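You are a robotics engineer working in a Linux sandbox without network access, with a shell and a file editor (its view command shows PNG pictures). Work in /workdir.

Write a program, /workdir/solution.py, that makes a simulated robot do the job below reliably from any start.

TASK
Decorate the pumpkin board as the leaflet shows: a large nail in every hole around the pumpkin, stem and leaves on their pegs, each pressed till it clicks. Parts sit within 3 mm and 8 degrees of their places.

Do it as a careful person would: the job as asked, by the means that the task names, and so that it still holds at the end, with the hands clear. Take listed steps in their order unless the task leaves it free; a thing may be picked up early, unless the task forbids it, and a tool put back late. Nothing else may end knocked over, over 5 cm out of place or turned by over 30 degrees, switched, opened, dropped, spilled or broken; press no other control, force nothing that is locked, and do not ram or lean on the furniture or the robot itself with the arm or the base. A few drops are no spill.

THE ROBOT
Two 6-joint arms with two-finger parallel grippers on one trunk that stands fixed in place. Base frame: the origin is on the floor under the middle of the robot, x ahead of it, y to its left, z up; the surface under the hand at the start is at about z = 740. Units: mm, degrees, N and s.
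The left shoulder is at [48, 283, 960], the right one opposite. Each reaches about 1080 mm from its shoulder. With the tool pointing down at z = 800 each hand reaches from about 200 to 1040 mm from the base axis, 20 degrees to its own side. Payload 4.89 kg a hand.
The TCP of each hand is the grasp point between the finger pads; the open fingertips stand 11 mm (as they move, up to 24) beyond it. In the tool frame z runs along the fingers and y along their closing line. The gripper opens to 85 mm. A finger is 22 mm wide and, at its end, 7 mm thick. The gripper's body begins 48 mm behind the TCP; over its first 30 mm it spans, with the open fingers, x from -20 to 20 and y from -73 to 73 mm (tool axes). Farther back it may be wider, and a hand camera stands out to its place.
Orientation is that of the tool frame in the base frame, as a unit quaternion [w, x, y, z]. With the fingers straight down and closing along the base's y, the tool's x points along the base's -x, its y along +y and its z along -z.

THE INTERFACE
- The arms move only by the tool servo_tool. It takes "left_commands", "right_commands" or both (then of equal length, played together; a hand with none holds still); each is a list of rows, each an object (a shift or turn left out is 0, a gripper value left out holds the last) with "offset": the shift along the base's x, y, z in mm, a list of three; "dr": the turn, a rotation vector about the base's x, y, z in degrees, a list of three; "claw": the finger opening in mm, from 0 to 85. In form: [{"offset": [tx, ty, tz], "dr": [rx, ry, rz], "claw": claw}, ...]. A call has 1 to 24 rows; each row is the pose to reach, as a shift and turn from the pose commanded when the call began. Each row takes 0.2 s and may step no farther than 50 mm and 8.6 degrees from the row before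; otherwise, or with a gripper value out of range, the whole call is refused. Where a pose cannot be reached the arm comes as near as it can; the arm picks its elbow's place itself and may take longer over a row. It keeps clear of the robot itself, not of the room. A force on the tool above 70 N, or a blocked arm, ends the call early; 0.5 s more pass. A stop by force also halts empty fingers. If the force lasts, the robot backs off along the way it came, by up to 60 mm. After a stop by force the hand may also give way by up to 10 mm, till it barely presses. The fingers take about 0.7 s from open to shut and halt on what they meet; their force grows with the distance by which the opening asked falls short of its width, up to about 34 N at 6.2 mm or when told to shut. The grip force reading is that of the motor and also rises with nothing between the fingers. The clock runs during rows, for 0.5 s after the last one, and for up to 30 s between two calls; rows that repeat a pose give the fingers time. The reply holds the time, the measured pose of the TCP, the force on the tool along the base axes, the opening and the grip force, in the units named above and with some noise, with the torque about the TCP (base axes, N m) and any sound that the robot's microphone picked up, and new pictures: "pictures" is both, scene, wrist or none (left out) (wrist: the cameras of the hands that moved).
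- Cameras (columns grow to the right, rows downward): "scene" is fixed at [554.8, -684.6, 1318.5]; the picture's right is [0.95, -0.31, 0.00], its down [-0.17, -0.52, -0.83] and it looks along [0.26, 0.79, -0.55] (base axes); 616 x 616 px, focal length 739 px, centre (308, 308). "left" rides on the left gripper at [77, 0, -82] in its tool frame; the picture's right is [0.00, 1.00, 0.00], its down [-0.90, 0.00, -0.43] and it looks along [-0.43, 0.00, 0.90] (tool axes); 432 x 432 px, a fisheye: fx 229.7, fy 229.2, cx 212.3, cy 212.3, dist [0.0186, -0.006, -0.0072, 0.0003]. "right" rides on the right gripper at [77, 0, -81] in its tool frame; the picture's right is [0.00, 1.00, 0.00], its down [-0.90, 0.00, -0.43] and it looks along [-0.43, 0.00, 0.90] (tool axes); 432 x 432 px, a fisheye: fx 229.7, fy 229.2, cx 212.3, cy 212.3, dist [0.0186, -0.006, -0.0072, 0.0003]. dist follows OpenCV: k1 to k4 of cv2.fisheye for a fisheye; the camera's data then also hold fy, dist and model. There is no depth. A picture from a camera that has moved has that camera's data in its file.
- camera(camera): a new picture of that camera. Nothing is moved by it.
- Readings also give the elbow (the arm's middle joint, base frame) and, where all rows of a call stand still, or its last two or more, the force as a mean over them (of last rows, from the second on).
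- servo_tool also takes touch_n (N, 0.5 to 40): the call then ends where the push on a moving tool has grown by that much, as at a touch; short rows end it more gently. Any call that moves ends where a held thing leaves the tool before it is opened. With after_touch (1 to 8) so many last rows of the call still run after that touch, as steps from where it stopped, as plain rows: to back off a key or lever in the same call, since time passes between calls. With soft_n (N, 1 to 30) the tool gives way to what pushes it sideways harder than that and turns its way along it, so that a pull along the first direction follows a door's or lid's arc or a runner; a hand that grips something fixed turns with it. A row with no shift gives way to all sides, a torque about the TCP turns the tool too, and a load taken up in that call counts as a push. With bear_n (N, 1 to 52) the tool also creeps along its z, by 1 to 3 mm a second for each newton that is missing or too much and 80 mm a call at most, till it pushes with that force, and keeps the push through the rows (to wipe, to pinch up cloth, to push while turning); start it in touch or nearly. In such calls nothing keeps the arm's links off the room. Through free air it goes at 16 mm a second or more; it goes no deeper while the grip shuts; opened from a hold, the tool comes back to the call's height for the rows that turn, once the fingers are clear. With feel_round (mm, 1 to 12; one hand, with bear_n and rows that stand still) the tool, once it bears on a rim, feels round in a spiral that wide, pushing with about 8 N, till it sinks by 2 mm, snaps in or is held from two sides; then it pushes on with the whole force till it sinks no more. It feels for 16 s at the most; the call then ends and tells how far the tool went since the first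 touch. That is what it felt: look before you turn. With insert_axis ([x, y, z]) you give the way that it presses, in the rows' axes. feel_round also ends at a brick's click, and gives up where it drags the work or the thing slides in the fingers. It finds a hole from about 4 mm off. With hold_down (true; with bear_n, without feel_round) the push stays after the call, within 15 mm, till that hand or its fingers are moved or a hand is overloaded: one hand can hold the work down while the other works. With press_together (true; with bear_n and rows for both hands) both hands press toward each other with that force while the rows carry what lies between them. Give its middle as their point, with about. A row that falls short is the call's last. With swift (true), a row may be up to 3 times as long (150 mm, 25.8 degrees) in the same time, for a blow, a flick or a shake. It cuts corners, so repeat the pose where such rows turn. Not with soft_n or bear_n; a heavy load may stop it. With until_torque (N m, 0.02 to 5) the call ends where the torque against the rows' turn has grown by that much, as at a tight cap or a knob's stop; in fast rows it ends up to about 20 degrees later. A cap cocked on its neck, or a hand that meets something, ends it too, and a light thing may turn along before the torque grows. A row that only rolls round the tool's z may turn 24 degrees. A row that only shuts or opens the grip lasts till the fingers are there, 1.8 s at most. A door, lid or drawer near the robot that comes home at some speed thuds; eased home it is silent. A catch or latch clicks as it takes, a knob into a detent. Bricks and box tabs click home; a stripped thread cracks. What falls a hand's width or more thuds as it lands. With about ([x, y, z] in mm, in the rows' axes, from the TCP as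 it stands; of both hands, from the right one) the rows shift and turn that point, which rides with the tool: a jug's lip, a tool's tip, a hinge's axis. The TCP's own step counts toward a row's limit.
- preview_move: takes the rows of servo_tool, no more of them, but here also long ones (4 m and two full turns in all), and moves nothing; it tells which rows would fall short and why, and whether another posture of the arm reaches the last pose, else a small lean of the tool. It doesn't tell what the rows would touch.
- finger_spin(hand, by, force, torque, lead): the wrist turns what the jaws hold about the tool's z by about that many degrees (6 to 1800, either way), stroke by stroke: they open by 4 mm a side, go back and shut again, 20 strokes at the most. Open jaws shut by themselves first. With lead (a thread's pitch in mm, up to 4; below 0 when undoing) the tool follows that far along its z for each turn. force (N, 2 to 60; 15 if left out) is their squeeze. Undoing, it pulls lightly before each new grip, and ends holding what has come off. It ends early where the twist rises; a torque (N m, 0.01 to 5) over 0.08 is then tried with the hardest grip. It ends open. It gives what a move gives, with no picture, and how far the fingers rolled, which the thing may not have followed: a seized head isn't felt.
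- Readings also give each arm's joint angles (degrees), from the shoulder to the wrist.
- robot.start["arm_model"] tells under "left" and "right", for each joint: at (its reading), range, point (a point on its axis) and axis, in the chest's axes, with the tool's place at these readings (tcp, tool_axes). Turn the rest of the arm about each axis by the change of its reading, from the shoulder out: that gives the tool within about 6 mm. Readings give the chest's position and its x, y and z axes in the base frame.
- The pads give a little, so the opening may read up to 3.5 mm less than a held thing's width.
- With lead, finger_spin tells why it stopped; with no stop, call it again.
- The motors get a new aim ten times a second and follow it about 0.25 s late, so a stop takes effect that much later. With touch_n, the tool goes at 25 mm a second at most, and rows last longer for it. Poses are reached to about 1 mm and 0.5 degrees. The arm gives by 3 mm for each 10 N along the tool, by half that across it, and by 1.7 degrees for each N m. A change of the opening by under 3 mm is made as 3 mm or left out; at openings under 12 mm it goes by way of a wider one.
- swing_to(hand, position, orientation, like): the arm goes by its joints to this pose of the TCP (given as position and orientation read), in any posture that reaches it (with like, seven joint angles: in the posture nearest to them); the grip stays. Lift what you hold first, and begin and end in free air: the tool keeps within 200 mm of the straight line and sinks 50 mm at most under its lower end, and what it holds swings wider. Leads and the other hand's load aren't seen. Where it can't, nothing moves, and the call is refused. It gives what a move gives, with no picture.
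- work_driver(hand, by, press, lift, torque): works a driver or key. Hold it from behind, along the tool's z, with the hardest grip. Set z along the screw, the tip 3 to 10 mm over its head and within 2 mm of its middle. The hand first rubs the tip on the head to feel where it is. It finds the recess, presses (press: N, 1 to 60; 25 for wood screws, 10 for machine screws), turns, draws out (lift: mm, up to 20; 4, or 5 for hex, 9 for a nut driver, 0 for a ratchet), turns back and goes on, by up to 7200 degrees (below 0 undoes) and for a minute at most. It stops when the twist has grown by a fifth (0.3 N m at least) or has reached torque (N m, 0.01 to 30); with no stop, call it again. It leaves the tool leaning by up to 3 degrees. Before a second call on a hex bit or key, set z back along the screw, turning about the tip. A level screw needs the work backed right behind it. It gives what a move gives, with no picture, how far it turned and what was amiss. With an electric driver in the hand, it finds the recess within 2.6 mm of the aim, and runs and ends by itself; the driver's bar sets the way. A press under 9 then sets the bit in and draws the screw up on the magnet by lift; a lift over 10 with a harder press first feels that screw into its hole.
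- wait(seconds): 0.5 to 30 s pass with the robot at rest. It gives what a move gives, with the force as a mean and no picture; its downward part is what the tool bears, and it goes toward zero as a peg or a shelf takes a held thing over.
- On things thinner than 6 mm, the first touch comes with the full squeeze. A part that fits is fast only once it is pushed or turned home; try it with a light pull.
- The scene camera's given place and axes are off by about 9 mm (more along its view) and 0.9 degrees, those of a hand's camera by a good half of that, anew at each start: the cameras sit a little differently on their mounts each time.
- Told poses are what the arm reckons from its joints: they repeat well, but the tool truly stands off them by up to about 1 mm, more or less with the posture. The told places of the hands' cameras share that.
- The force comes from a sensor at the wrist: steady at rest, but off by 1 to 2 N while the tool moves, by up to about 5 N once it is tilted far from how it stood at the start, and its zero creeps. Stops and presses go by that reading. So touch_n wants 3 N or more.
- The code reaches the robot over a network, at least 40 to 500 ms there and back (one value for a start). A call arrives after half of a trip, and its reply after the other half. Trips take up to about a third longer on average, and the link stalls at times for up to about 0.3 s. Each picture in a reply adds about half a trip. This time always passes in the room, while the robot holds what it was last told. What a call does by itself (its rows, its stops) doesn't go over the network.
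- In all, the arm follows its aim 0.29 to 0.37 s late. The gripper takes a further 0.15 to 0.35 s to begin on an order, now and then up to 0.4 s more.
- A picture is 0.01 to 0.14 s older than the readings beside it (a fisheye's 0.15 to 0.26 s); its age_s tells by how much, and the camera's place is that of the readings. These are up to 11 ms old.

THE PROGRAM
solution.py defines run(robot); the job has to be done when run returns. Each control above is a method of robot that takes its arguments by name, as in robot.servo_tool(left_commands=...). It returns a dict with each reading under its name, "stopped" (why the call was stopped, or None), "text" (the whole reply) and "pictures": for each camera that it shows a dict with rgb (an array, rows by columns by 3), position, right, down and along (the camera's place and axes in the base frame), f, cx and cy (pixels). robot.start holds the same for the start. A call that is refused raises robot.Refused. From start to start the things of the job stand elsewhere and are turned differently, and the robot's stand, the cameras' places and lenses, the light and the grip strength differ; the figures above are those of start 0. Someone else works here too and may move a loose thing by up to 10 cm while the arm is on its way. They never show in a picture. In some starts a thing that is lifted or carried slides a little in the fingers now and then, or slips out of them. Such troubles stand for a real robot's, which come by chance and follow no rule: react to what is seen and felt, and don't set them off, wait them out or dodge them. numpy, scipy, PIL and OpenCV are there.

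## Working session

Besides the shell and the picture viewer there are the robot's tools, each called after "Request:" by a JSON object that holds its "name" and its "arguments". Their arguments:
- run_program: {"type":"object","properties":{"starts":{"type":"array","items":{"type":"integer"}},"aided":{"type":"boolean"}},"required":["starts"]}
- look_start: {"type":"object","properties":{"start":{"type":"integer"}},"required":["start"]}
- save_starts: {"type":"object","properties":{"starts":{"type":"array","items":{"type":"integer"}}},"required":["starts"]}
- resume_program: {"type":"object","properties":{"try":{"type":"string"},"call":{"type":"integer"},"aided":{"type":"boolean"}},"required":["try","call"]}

Start 0 reads:
time: 0.0
left_position: [575.3, 240.0, 1013.6]
left_orientation: [0.0, 0.0, 1.0, 0.0]
left_wrist_force: [0.0, 0.0, 0.0]
left_moment: [0.0, 0.0, 0.0]
left_opening: 85.1
left_gripper_force: 0.1
left_joint angles: [5.0, 7.8, 0.0, 100.9, 108.7, 90.0, 5.0]
left_elbow: [116.9, 407.9, 1380.9]
right_position: [681.4, -205.8, 979.8]
right_orientation: [0.0, 0.0, 1.0, 0.0]
right_wrist_force: [0.0, 0.0, 0.0]
right_moment: [0.0, 0.0, 0.0]
right_opening: 85.1
right_gripper_force: 0.0
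right_joint angles: [7.2, 23.9, 0.0, 84.9, 108.9, 90.0, 7.2]
right_elbow: [229.8, -391.0, 1347.7]
chest position: [0.2, -0.1, 959.8]
chest axes: [[1.0, 0.0, 0.0], [0.0, 1.0, 0.0], [0.0, 0.0, 1.0]]
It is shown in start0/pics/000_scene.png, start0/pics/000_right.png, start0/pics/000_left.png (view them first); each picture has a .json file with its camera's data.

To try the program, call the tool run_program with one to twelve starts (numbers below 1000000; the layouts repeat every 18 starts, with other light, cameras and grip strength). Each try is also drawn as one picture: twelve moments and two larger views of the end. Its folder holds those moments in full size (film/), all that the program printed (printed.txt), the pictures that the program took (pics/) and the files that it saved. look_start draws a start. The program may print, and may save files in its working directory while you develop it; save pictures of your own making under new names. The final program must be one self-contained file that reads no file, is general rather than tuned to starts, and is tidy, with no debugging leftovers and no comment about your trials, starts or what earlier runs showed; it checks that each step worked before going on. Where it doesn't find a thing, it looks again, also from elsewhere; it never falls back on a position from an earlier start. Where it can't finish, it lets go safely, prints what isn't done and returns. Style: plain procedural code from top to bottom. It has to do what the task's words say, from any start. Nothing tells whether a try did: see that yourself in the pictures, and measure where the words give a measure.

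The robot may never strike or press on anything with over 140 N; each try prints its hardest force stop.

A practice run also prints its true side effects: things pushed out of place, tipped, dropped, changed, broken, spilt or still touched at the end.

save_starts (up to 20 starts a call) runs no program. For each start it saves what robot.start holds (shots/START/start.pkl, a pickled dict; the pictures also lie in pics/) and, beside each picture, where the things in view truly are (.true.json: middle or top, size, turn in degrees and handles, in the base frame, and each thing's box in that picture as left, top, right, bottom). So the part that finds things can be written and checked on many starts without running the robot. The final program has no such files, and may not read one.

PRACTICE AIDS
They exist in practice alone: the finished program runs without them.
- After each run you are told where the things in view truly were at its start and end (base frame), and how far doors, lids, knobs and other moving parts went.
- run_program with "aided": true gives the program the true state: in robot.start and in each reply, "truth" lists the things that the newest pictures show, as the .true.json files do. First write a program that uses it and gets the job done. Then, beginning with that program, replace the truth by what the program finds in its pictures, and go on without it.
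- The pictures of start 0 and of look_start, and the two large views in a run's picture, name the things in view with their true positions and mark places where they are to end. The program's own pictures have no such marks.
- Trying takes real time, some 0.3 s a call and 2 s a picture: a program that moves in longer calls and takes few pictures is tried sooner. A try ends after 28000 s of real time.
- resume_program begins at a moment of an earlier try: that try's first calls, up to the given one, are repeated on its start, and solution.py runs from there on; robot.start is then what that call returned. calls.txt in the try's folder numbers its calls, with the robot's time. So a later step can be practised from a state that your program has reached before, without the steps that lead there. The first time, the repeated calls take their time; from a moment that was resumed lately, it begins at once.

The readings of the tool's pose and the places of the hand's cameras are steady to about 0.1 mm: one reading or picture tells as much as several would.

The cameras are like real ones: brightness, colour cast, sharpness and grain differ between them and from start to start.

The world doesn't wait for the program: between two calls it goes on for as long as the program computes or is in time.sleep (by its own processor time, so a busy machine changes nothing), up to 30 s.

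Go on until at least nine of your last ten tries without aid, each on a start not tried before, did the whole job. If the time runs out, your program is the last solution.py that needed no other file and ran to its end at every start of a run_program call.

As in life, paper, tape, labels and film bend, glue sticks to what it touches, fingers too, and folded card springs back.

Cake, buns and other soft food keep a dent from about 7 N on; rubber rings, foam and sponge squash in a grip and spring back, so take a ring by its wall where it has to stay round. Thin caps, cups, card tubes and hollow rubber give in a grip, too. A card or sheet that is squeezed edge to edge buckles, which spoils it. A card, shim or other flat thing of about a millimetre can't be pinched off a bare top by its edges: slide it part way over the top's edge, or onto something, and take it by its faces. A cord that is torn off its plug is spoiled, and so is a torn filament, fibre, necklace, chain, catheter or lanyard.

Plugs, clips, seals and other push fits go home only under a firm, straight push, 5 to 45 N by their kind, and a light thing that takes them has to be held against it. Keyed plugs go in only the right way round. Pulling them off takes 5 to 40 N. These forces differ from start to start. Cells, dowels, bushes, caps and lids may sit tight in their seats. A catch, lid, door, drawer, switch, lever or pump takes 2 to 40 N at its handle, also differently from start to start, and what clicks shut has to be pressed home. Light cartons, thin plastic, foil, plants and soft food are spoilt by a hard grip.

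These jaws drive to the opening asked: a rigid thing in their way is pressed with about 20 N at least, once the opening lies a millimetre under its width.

```bash
cd /workdir; ls -laR . | head -50; cat start0/pics/*.json; nproc; free -g; python3 -V
```

```text
.:
total 16
drwxr-xr-x  4 agent agent 4096 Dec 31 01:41 .
drwxr-xr-x 22 root  root  4096 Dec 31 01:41 ..
drwxr-xr-x  2 agent agent 4096 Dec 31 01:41 pics
drwxr-xr-x  3 agent agent 4096 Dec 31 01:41 start0

./pics:
total 8
drwxr-xr-x 2 agent agent 4096 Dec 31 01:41 .
drwxr-xr-x 4 agent agent 4096 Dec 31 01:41 ..

./start0:
total 12
drwxr-xr-x 3 agent agent 4096 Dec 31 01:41 .
drwxr-xr-x 4 agent agent 4096 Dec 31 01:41 ..
drwxr-xr-x 2 agent agent 4096 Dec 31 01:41 pics

./start0/pics:
total 1136
drwxr-xr-x 2 agent agent   4096 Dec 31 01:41 .
drwxr-xr-x 3 agent agent   4096 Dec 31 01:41 ..
-rw-r--r-- 1 agent agent    271 Jan  1  1970 000_left.json
-rw-r--r-- 1 agent agent 279694 Jan  1  1970 000_left.png
-rw-r--r-- 1 agent agent    269 Jan  1  1970 000_right.json
-rw-r--r-- 1 agent agent 247069 Jan  1  1970 000_right.png
-rw-r--r-- 1 agent agent    197 Jan  1  1970 000_scene.json
-rw-r--r-- 1 agent agent 607259 Jan  1  1970 000_scene.png
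{"position": [498.6, 240.4, 1094.3], "right": [0.0024, 1.0, -0.0017], "down": [0.9024, -0.0015, 0.4309], "along": [0.4309, -0.0026, -0.9024], "f": 229.7, "cx": 212.3, "cy": 212.3, "fy": 229.2, "dist": [0.0186, -0.006, -0.0072, 0.0003], "model": "fisheye", "age_s": 0.227}{"position": [604.7, -205.8, 1060.4], "right": [0.002, 1.0, -0.0011], "down": [0.902, -0.0013, 0.4317], "along": [0.4317, -0.0019, -0.902], "f": 229.7, "cx": 212.3, "cy": 212.3, "fy": 229.2, "dist": [0.0186, -0.006, -0.0072, 0.0003], "model": "fisheye", "age_s": 0.203}{"position": [554.8, -684.6, 1318.5], "right": [0.9507, -0.3103, 0.0], "down": [-0.1712, -0.5247, -0.8339], "along": [0.2587, 0.7928, -0.5519], "f": 739.4, "cx": 308.0, "cy": 308.0, "age_s": 0.073}2
               total        used        free      shared  buff/cache   available
Mem:               3           0           3           0           0           3
Swap:              0           0           0
Python 3.13.15
```

View /workdir/start0/pics/000_scene.png

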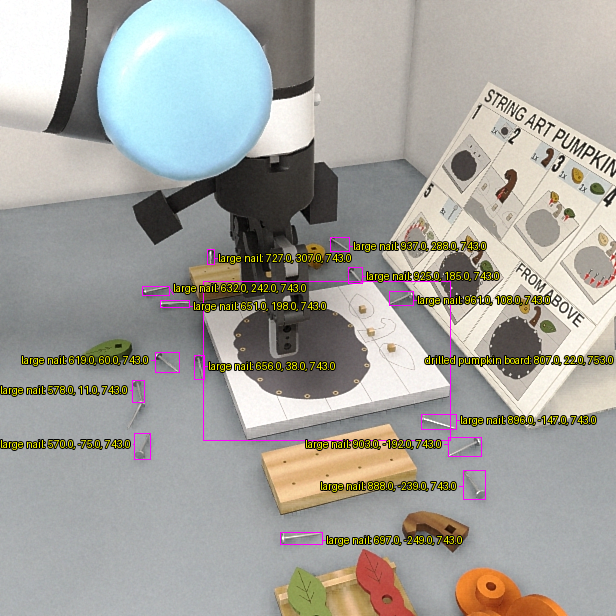

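View /workdir/start0/pics/000_right.png

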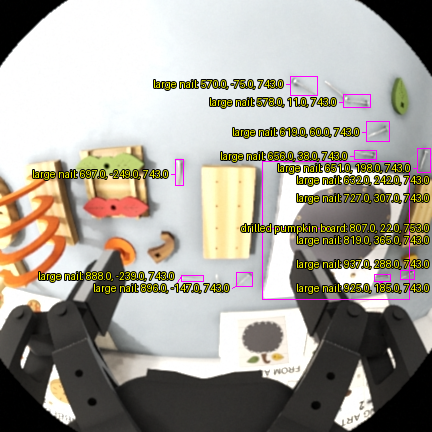

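View /workdir/start0/pics/000_left.png

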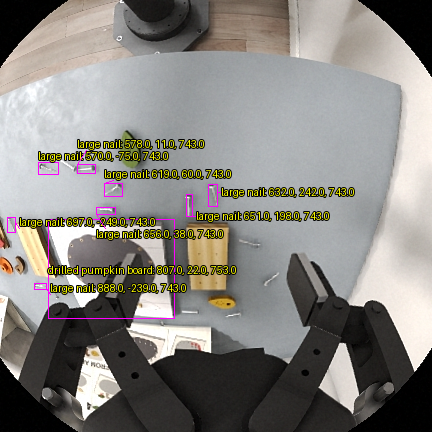

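Request:
{"name": "save_starts", "arguments": {"starts": [0,1,2,3,4,5,6,7,8,9,10,11,12,13,14,15,16,17]}}

```text
shots/0: start.pkl, pics/000_scene.true.json, pics/000_right.true.json, pics/000_left.true.json
shots/1: start.pkl, pics/000_scene.true.json, pics/000_right.true.json, pics/000_left.true.json
shots/2: start.pkl, pics/000_scene.true.json, pics/000_right.true.json, pics/000_left.true.json
shots/3: start.pkl, pics/000_scene.true.json, pics/000_right.true.json, pics/000_left.true.json
shots/4: start.pkl, pics/000_scene.true.json, pics/000_right.true.json, pics/000_left.true.json
shots/5: start.pkl, pics/000_scene.true.json, pics/000_right.true.json, pics/000_left.true.json
shots/6: start.pkl, pics/000_scene.true.json, pics/000_right.true.json, pics/000_left.true.json
shots/7: start.pkl, pics/000_scene.true.json, pics/000_right.true.json, pics/000_left.true.json
shots/8: start.pkl, pics/000_scene.true.json, pics/000_right.true.json, pics/000_left.true.json
shots/9: start.pkl, pics/000_scene.true.json, pics/000_right.true.json, pics/000_left.true.json
shots/10: start.pkl, pics/000_scene.true.json, pics/000_right.true.json, pics/000_left.true.json
shots/11: start.pkl, pics/000_scene.true.json, pics/000_right.true.json, pics/000_left.true.json
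shots/12: start.pkl, pics/000_scene.true.json, pics/000_right.true.json, pics/000_left.true.json
shots/13: start.pkl, pics/000_scene.true.json, pics/000_right.true.json, pics/000_left.true.json
shots/14: start.pkl, pics/000_scene.true.json, pics/000_right.true.json, pics/000_left.true.json
shots/15: start.pkl, pics/000_scene.true.json, pics/000_right.true.json, pics/000_left.true.json
shots/16: start.pkl, pics/000_scene.true.json, pics/000_right.true.json, pics/000_left.true.json
shots/17: start.pkl, pics/000_scene.true.json, pics/000_right.true.json, pics/000_left.true.json
```

```bash
cd /workdir; ls -la shots/0 shots/0/pics; for c in scene right left; do echo $c; cat shots/0/pics/000_$c.true.json; echo; done; python3 -c "
import pickle
d=pickle.load(open('shots/0/start.pkl','rb'))
for k,v in d.items():
    if k=='pictures':
        for c,p in v.items(): print(c,{a:(b if a!='rgb' else b.shape) for a,b in p.items()})
    else: print(k,':',v)
"; pip list 2>/dev/null
```

```text
shots/0:
total 2224
drwxr-xr-x  3 agent agent    4096 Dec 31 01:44 .
drwxr-xr-x 20 agent agent    4096 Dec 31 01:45 ..
drwxr-xr-x  2 agent agent    4096 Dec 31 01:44 pics
-rw-r--r--  1 agent agent 2262956 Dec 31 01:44 start.pkl

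shots/0/pics:
total 1140
drwxr-xr-x 2 agent agent   4096 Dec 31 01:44 .
drwxr-xr-x 3 agent agent   4096 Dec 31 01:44 ..
-rw-r--r-- 1 agent agent    271 Jan  1  1970 000_left.json
-rw-r--r-- 1 agent agent 277880 Jan  1  1970 000_left.png
-rw-r--r-- 1 agent agent   2538 Jan  1  1970 000_left.true.json
-rw-r--r-- 1 agent agent    269 Jan  1  1970 000_right.json
-rw-r--r-- 1 agent agent 233571 Jan  1  1970 000_right.png
-rw-r--r-- 1 agent agent   2691 Jan  1  1970 000_right.true.json
-rw-r--r-- 1 agent agent    197 Jan  1  1970 000_scene.json
-rw-r--r-- 1 agent agent 617989 Jan  1  1970 000_scene.png
-rw-r--r-- 1 agent agent   2723 Jan  1  1970 000_scene.true.json
scene
{"time_s": 0.0, "things": [{"name": "drilled pumpkin board", "centre": [807.0, 22.0, 753.0], "size": [250.0, 250.0, 27.0], "yaw": -91.0, "tilt": 0, "foot_top_z": [740.0, 767.0], "box": [203, 281, 450, 440]}, {"name": "large nail", "centre": [819.0, 365.0, 743.0], "size": [11.0, 11.0, 40.0], "yaw": 64.0, "tilt": 84, "foot_top_z": [734.0, 752.0]}, {"name": "large nail", "centre": [651.0, 198.0, 743.0], "size": [11.0, 11.0, 40.0], "yaw": 64.0, "tilt": 84, "foot_top_z": [734.0, 752.0], "box": [160, 300, 189, 307]}, {"name": "large nail", "centre": [925.0, 185.0, 743.0], "size": [11.0, 11.0, 40.0], "yaw": -16.0, "tilt": 84, "foot_top_z": [734.0, 752.0], "box": [348, 267, 362, 283]}, {"name": "large nail", "centre": [937.0, 288.0, 743.0], "size": [11.0, 11.0, 40.0], "yaw": 3.0, "tilt": 84, "foot_top_z": [734.0, 752.0], "box": [330, 237, 349, 251]}, {"name": "large nail", "centre": [727.0, 307.0, 743.0], "size": [11.0, 11.0, 40.0], "yaw": -172.0, "tilt": 84, "foot_top_z": [734.0, 752.0], "box": [207, 249, 214, 264]}, {"name": "large nail", "centre": [632.0, 242.0, 743.0], "size": [11.0, 11.0, 40.0], "yaw": 82.0, "tilt":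 84, "foot_top_z": [734.0, 752.0], "box": [142, 286, 169, 295]}, {"name": "large nail", "centre": [619.0, 60.0, 743.0], "size": [11.0, 11.0, 40.0], "yaw": 7.0, "tilt": 84, "foot_top_z": [734.0, 752.0], "box": [155, 352, 179, 372]}, {"name": "large nail", "centre": [961.0, 108.0, 743.0], "size": [11.0, 11.0, 40.0], "yaw": -99.0, "tilt": 84, "foot_top_z": [734.0, 752.0], "box": [389, 291, 413, 305]}, {"name": "large nail", "centre": [903.0, -192.0, 743.0], "size": [11.0, 11.0, 40.0], "yaw": 121.0, "tilt": 84, "foot_top_z": [734.0, 752.0], "box": [448, 437, 481, 456]}, {"name": "large nail", "centre": [896.0, -147.0, 743.0], "size": [11.0, 11.0, 40.0], "yaw": -105.0, "tilt": 84, "foot_top_z": [734.0, 752.0], "box": [421, 414, 456, 429]}, {"name": "large nail", "centre": [697.0, -249.0, 743.0], "size": [11.0, 11.0, 40.0], "yaw": 64.0, "tilt": 84, "foot_top_z": [734.0, 752.0], "box": [280, 532, 322, 544]}, {"name": "large nail", "centre": [888.0, -239.0, 743.0], "size": [11.0, 11.0, 40.0], "yaw": 19.0, "tilt": 84, "foot_top_z": [734.0, 752.0], "box": [463, 470, 485, 499]}, {"name": "large nail", "centre": [570.0, -75.0, 743.0], "size": [11.0, 11.0, 40.0], "yaw": 135.0, "tilt": 84, "foot_top_z": [734.0, 752.0], "box": [134, 433, 150, 459]}, {"name": "large nail", "centre": [656.0, 38.0, 743.0], "size": [11.0, 11.0, 40.0], "yaw": -25.0, "tilt": 84, "foot_top_z": [734.0, 752.0], "box": [194, 355, 204, 379]}, {"name": "large nail", "centre": [578.0, 11.0, 743.0], "size": [11.0, 11.0, 40.0], "yaw": -18.0, "tilt": 84, "foot_top_z": [734.0, 752.0], "box": [132, 380, 144, 402]}]}
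right
{"time_s": 0.0, "things": [{"name": "drilled pumpkin board", "centre": [807.0, 22.0, 753.0], "size": [250.0, 250.0, 27.0], "yaw": -91.0, "tilt": 0, "foot_top_z": [740.0, 767.0], "box": [262, 161, 409, 299]}, {"name": "large nail", "centre": [819.0, 365.0, 743.0], "size": [11.0, 11.0, 40.0], "yaw": 64.0, "tilt": 84, "foot_top_z": [734.0, 752.0], "box": [435, 228, 444, 241]}, {"name": "large nail", "centre": [651.0, 198.0, 743.0], "size": [11.0, 11.0, 40.0], "yaw": 64.0, "tilt": 84, "foot_top_z": [734.0, 752.0], "box": [417, 148, 430, 172]}, {"name": "large nail", "centre": [925.0, 185.0, 743.0], "size": [11.0, 11.0, 40.0], "yaw": -16.0, "tilt": 84, "foot_top_z": [734.0, 752.0], "box": [374, 274, 390, 281]}, {"name": "large nail", "centre": [937.0, 288.0, 743.0], "size": [11.0, 11.0, 40.0], "yaw": 3.0, "tilt": 84, "foot_top_z": [734.0, 752.0], "box": [400, 270, 414, 279]}, {"name": "large nail", "centre": [727.0, 307.0, 743.0], "size": [11.0, 11.0, 40.0], "yaw": -172.0, "tilt": 84, "foot_top_z": [734.0, 752.0], "box": [438, 196, 446, 203]}, {"name": "large nail", "centre": [632.0, 242.0, 743.0], "size": [11.0, 11.0, 40.0], "yaw": 82.0, "tilt": 84, "foot_top_z": [734.0, 752.0], "box": [432, 142, 442, 165]}, {"name": "large nail", "centre": [619.0, 60.0, 743.0], "size": [11.0, 11.0, 40.0], "yaw": 7.0, "tilt": 84, "foot_top_z": [734.0, 752.0], "box": [366, 121, 389, 141]}, {"name": "large nail", "centre": [961.0, 108.0, 743.0], "size": [11.0, 11.0, 40.0], "yaw": -99.0, "tilt": 84, "foot_top_z": [734.0, 752.0]}, {"name": "large nail", "centre": [903.0, -192.0, 743.0], "size": [11.0, 11.0, 40.0], "yaw": 121.0, "tilt": 84, "foot_top_z": [734.0, 752.0]}, {"name": "large nail", "centre": [896.0, -147.0, 743.0], "size": [11.0, 11.0, 40.0], "yaw": -105.0, "tilt": 84, "foot_top_z":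 [734.0, 752.0], "box": [236, 272, 252, 286]}, {"name": "large nail", "centre": [697.0, -249.0, 743.0], "size": [11.0, 11.0, 40.0], "yaw": 64.0, "tilt": 84, "foot_top_z": [734.0, 752.0], "box": [175, 159, 183, 185]}, {"name": "large nail", "centre": [888.0, -239.0, 743.0], "size": [11.0, 11.0, 40.0], "yaw": 19.0, "tilt": 84, "foot_top_z": [734.0, 752.0], "box": [181, 275, 203, 281]}, {"name": "large nail", "centre": [570.0, -75.0, 743.0], "size": [11.0, 11.0, 40.0], "yaw": 135.0, "tilt": 84, "foot_top_z": [734.0, 752.0], "box": [290, 76, 317, 95]}, {"name": "large nail", "centre": [656.0, 38.0, 743.0], "size": [11.0, 11.0, 40.0], "yaw": -25.0, "tilt": 84, "foot_top_z": [734.0, 752.0], "box": [354, 150, 376, 159]}, {"name": "large nail", "centre": [578.0, 11.0, 743.0], "size": [11.0, 11.0, 40.0], "yaw": -18.0, "tilt": 84, "foot_top_z": [734.0, 752.0], "box": [343, 94, 370, 107]}]}
left
{"time_s": 0.0, "things": [{"name": "drilled pumpkin board", "centre": [807.0, 22.0, 753.0], "size": [250.0, 250.0, 27.0], "yaw": -91.0, "tilt": 0, "foot_top_z": [740.0, 767.0], "box": [48, 219, 174, 318]}, {"name": "large nail", "centre": [819.0, 365.0, 743.0], "size": [11.0, 11.0, 40.0], "yaw": 64.0, "tilt": 84, "foot_top_z": [734.0, 752.0]}, {"name": "large nail", "centre": [651.0, 198.0, 743.0], "size": [11.0, 11.0, 40.0], "yaw": 64.0, "tilt": 84, "foot_top_z": [734.0, 752.0], "box": [186, 194, 192, 216]}, {"name": "large nail", "centre": [925.0, 185.0, 743.0], "size": [11.0, 11.0, 40.0], "yaw": -16.0, "tilt": 84, "foot_top_z": [734.0, 752.0]}, {"name": "large nail", "centre": [937.0, 288.0, 743.0], "size": [11.0, 11.0, 40.0], "yaw": 3.0, "tilt": 84, "foot_top_z": [734.0, 752.0]}, {"name": "large nail", "centre": [727.0, 307.0, 743.0], "size": [11.0, 11.0, 40.0], "yaw": -172.0, "tilt":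 84, "foot_top_z": [734.0, 752.0]}, {"name": "large nail", "centre": [632.0, 242.0, 743.0], "size": [11.0, 11.0, 40.0], "yaw": 82.0, "tilt": 84, "foot_top_z": [734.0, 752.0], "box": [208, 184, 217, 206]}, {"name": "large nail", "centre": [619.0, 60.0, 743.0], "size": [11.0, 11.0, 40.0], "yaw": 7.0, "tilt": 84, "foot_top_z": [734.0, 752.0], "box": [104, 183, 122, 196]}, {"name": "large nail", "centre": [961.0, 108.0, 743.0], "size": [11.0, 11.0, 40.0], "yaw": -99.0, "tilt": 84, "foot_top_z": [734.0, 752.0]}, {"name": "large nail", "centre": [903.0, -192.0, 743.0], "size": [11.0, 11.0, 40.0], "yaw": 121.0, "tilt": 84, "foot_top_z": [734.0, 752.0]}, {"name": "large nail", "centre": [896.0, -147.0, 743.0], "size": [11.0, 11.0, 40.0], "yaw": -105.0, "tilt": 84, "foot_top_z": [734.0, 752.0]}, {"name": "large nail", "centre": [697.0, -249.0, 743.0], "size": [11.0, 11.0, 40.0], "yaw": 64.0, "tilt": 84, "foot_top_z": [734.0, 752.0], "box": [7, 217, 15, 232]}, {"name": "large nail", "centre": [888.0, -239.0, 743.0], "size": [11.0, 11.0, 40.0], "yaw": 19.0, "tilt": 84, "foot_top_z": [734.0, 752.0], "box": [34, 283, 46, 289]}, {"name": "large nail", "centre": [570.0, -75.0, 743.0], "size": [11.0, 11.0, 40.0], "yaw": 135.0, "tilt": 84, "foot_top_z": [734.0, 752.0], "box": [38, 162, 58, 174]}, {"name": "large nail", "centre": [656.0, 38.0, 743.0], "size": [11.0, 11.0, 40.0], "yaw": -25.0, "tilt": 84, "foot_top_z": [734.0, 752.0], "box": [96, 207, 115, 214]}, {"name": "large nail", "centre": [578.0, 11.0, 743.0], "size": [11.0, 11.0, 40.0], "yaw": -18.0, "tilt": 84, "foot_top_z": [734.0, 752.0], "box": [77, 164, 95, 173]}]}
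stopped : None
text : time: 0.0
left_position: [575.3, 240.0, 1013.6]
left_orientation: [0.0, 0.0, 1.0, 0.0]
left_wrist_force: [0.0, 0.0, 0.0]
left_moment: [0.0, 0.0, 0.0]
left_opening: 85.1
left_gripper_force: 0.1
left_joint angles: [5.0, 7.8, 0.0, 100.9, 108.7, 90.0, 5.0]
left_elbow: [116.9, 407.9, 1380.9]
right_position: [681.4, -205.8, 979.8]
right_orientation: [0.0, 0.0, 1.0, 0.0]
right_wrist_force: [0.0, 0.0, 0.0]
right_moment: [0.0, 0.0, 0.0]
right_opening: 85.1
right_gripper_force: 0.0
right_joint angles: [7.2, 23.9, 0.0, 84.9, 108.9, 90.0, 7.2]
right_elbow: [229.8, -391.0, 1347.7]
chest position: [0.2, -0.1, 959.8]
chest axes: [[1.0, 0.0, 0.0], [0.0, 1.0, 0.0], [0.0, 0.0, 1.0]]
time : 0.0
left_position : [575.3, 240.0, 1013.6]
left_orientation : [0.0, 0.0, 1.0, 0.0]
left_wrist_force : [0.0, 0.0, 0.0]
left_moment : [0.0, 0.0, 0.0]
left_opening : 85.1
left_gripper_force : 0.1
left_joint angles : [5.0, 7.8, 0.0, 100.9, 108.7, 90.0, 5.0]
left_elbow : [116.9, 407.9, 1380.9]
right_position : [681.4, -205.8, 979.8]
right_orientation : [0.0, 0.0, 1.0, 0.0]
right_wrist_force : [0.0, 0.0, 0.0]
right_moment : [0.0, 0.0, 0.0]
right_opening : 85.1
right_gripper_force : 0.0
right_joint angles : [7.2, 23.9, 0.0, 84.9, 108.9, 90.0, 7.2]
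right_elbow : [229.8, -391.0, 1347.7]
chest position : [0.2, -0.1, 959.8]
chest axes : [[1.0, 0.0, 0.0], [0.0, 1.0, 0.0], [0.0, 0.0, 1.0]]
scene {'position': array([ 554.8, -684.6, 1318.5]), 'right': array([ 0.9507, -0.3103,  0.    ]), 'down': array([-0.1712, -0.5247, -0.8339]), 'along': array([ 0.2587,  0.7928, -0.5519]), 'f': 739.4, 'cx': 308.0, 'cy': 308.0, 'age_s': 0.073, 'rgb': (616, 616, 3)}
right {'position': array([ 604.7, -205.8, 1060.4]), 'right': array([ 0.002 ,  1.    , -0.0011]), 'down': array([ 0.902 , -0.0013,  0.4317]), 'along': array([ 0.4317, -0.0019, -0.902 ]), 'f': 229.7, 'cx': 212.3, 'cy': 212.3, 'fy': 229.2, 'dist': array([ 0.0186, -0.006 , -0.0072,  0.0003]), 'model': 'fisheye', 'age_s': 0.203, 'rgb': (432, 432, 3)}
left {'position': array([ 498.6,  240.4, 1094.3]), 'right': array([ 0.0024,  1.    , -0.0017]), 'down': array([ 0.9024, -0.0015,  0.4309]), 'along': array([ 0.4309, -0.0026, -0.9024]), 'f': 229.7, 'cx': 212.3, 'cy': 212.3, 'fy': 229.2, 'dist': array([ 0.0186, -0.006 , -0.0072,  0.0003]), 'model': 'fisheye', 'age_s': 0.227, 'rgb': (432, 432, 3)}
arm_model : {'left': {'at': [5.02, 7.81, 0.0, 100.86, 108.68, 89.97, 5.04], 'range': [[-170.0, 170.0], [-95.0, 112.0], [0.0, 0.0], [2.0, 164.0], [-66.0, 273.0], [-170.0, 170.0], [-175.0, 175.0]], 'point': [[60.0, 420.0, 0.0], [47.9, 282.5, 0.0], [47.9, 282.5, 0.0], [116.9, 408.0, 421.1], [486.9, 375.4, 295.5], [475.8, 248.9, 295.5], [575.4, 240.1, 195.5]], 'axis': [[0.0, 0.0, -1.0], [0.0876, 0.9962, 0.0], [0.0, 0.0, 0.0], [0.0876, 0.9962, 0.0], [-0.0876, -0.9962, 0.0], [0.9962, -0.0876, 0.0], [0.0001, 0.0006, 1.0]], 'slides': [False, False, False, False, False, False, False], 'tcp': [575.4, 240.0, 53.5], 'tool_axes': [[-1.0, -0.0002, 0.0001], [-0.0002, 1.0, -0.0006], [-0.0001, -0.0006, -1.0]]}, 'right':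 {'at': [7.24, 23.93, 0.0, 84.93, 108.89, 90.01, 7.23], 'range': [[-170.0, 170.0], [-95.0, 112.0], [0.0, 0.0], [2.0, 164.0], [-66.0, 273.0], [-170.0, 170.0], [-175.0, 175.0]], 'point': [[60.0, -420.0, 0.0], [42.6, -283.1, 0.0], [42.6, -283.1, 0.0], [230.1, -391.3, 388.5], [598.1, -344.5, 261.7], [582.1, -218.6, 261.7], [681.4, -206.0, 161.8]], 'axis': [[0.0, 0.0, 1.0], [-0.1261, 0.992, 0.0], [0.0, 0.0, 0.0], [-0.1261, 0.992, 0.0], [0.1261, -0.992, 0.0], [-0.992, -0.1261, -0.0006], [0.0006, -0.0001, -1.0]], 'slides': [False, False, False, False, False, False, False], 'tcp': [681.4, -206.0, 19.7], 'tool_axes': [[-1.0, -0.0003, -0.0006], [-0.0003, 1.0, -0.0001], [0.0006, -0.0001, -1.0]]}}
```

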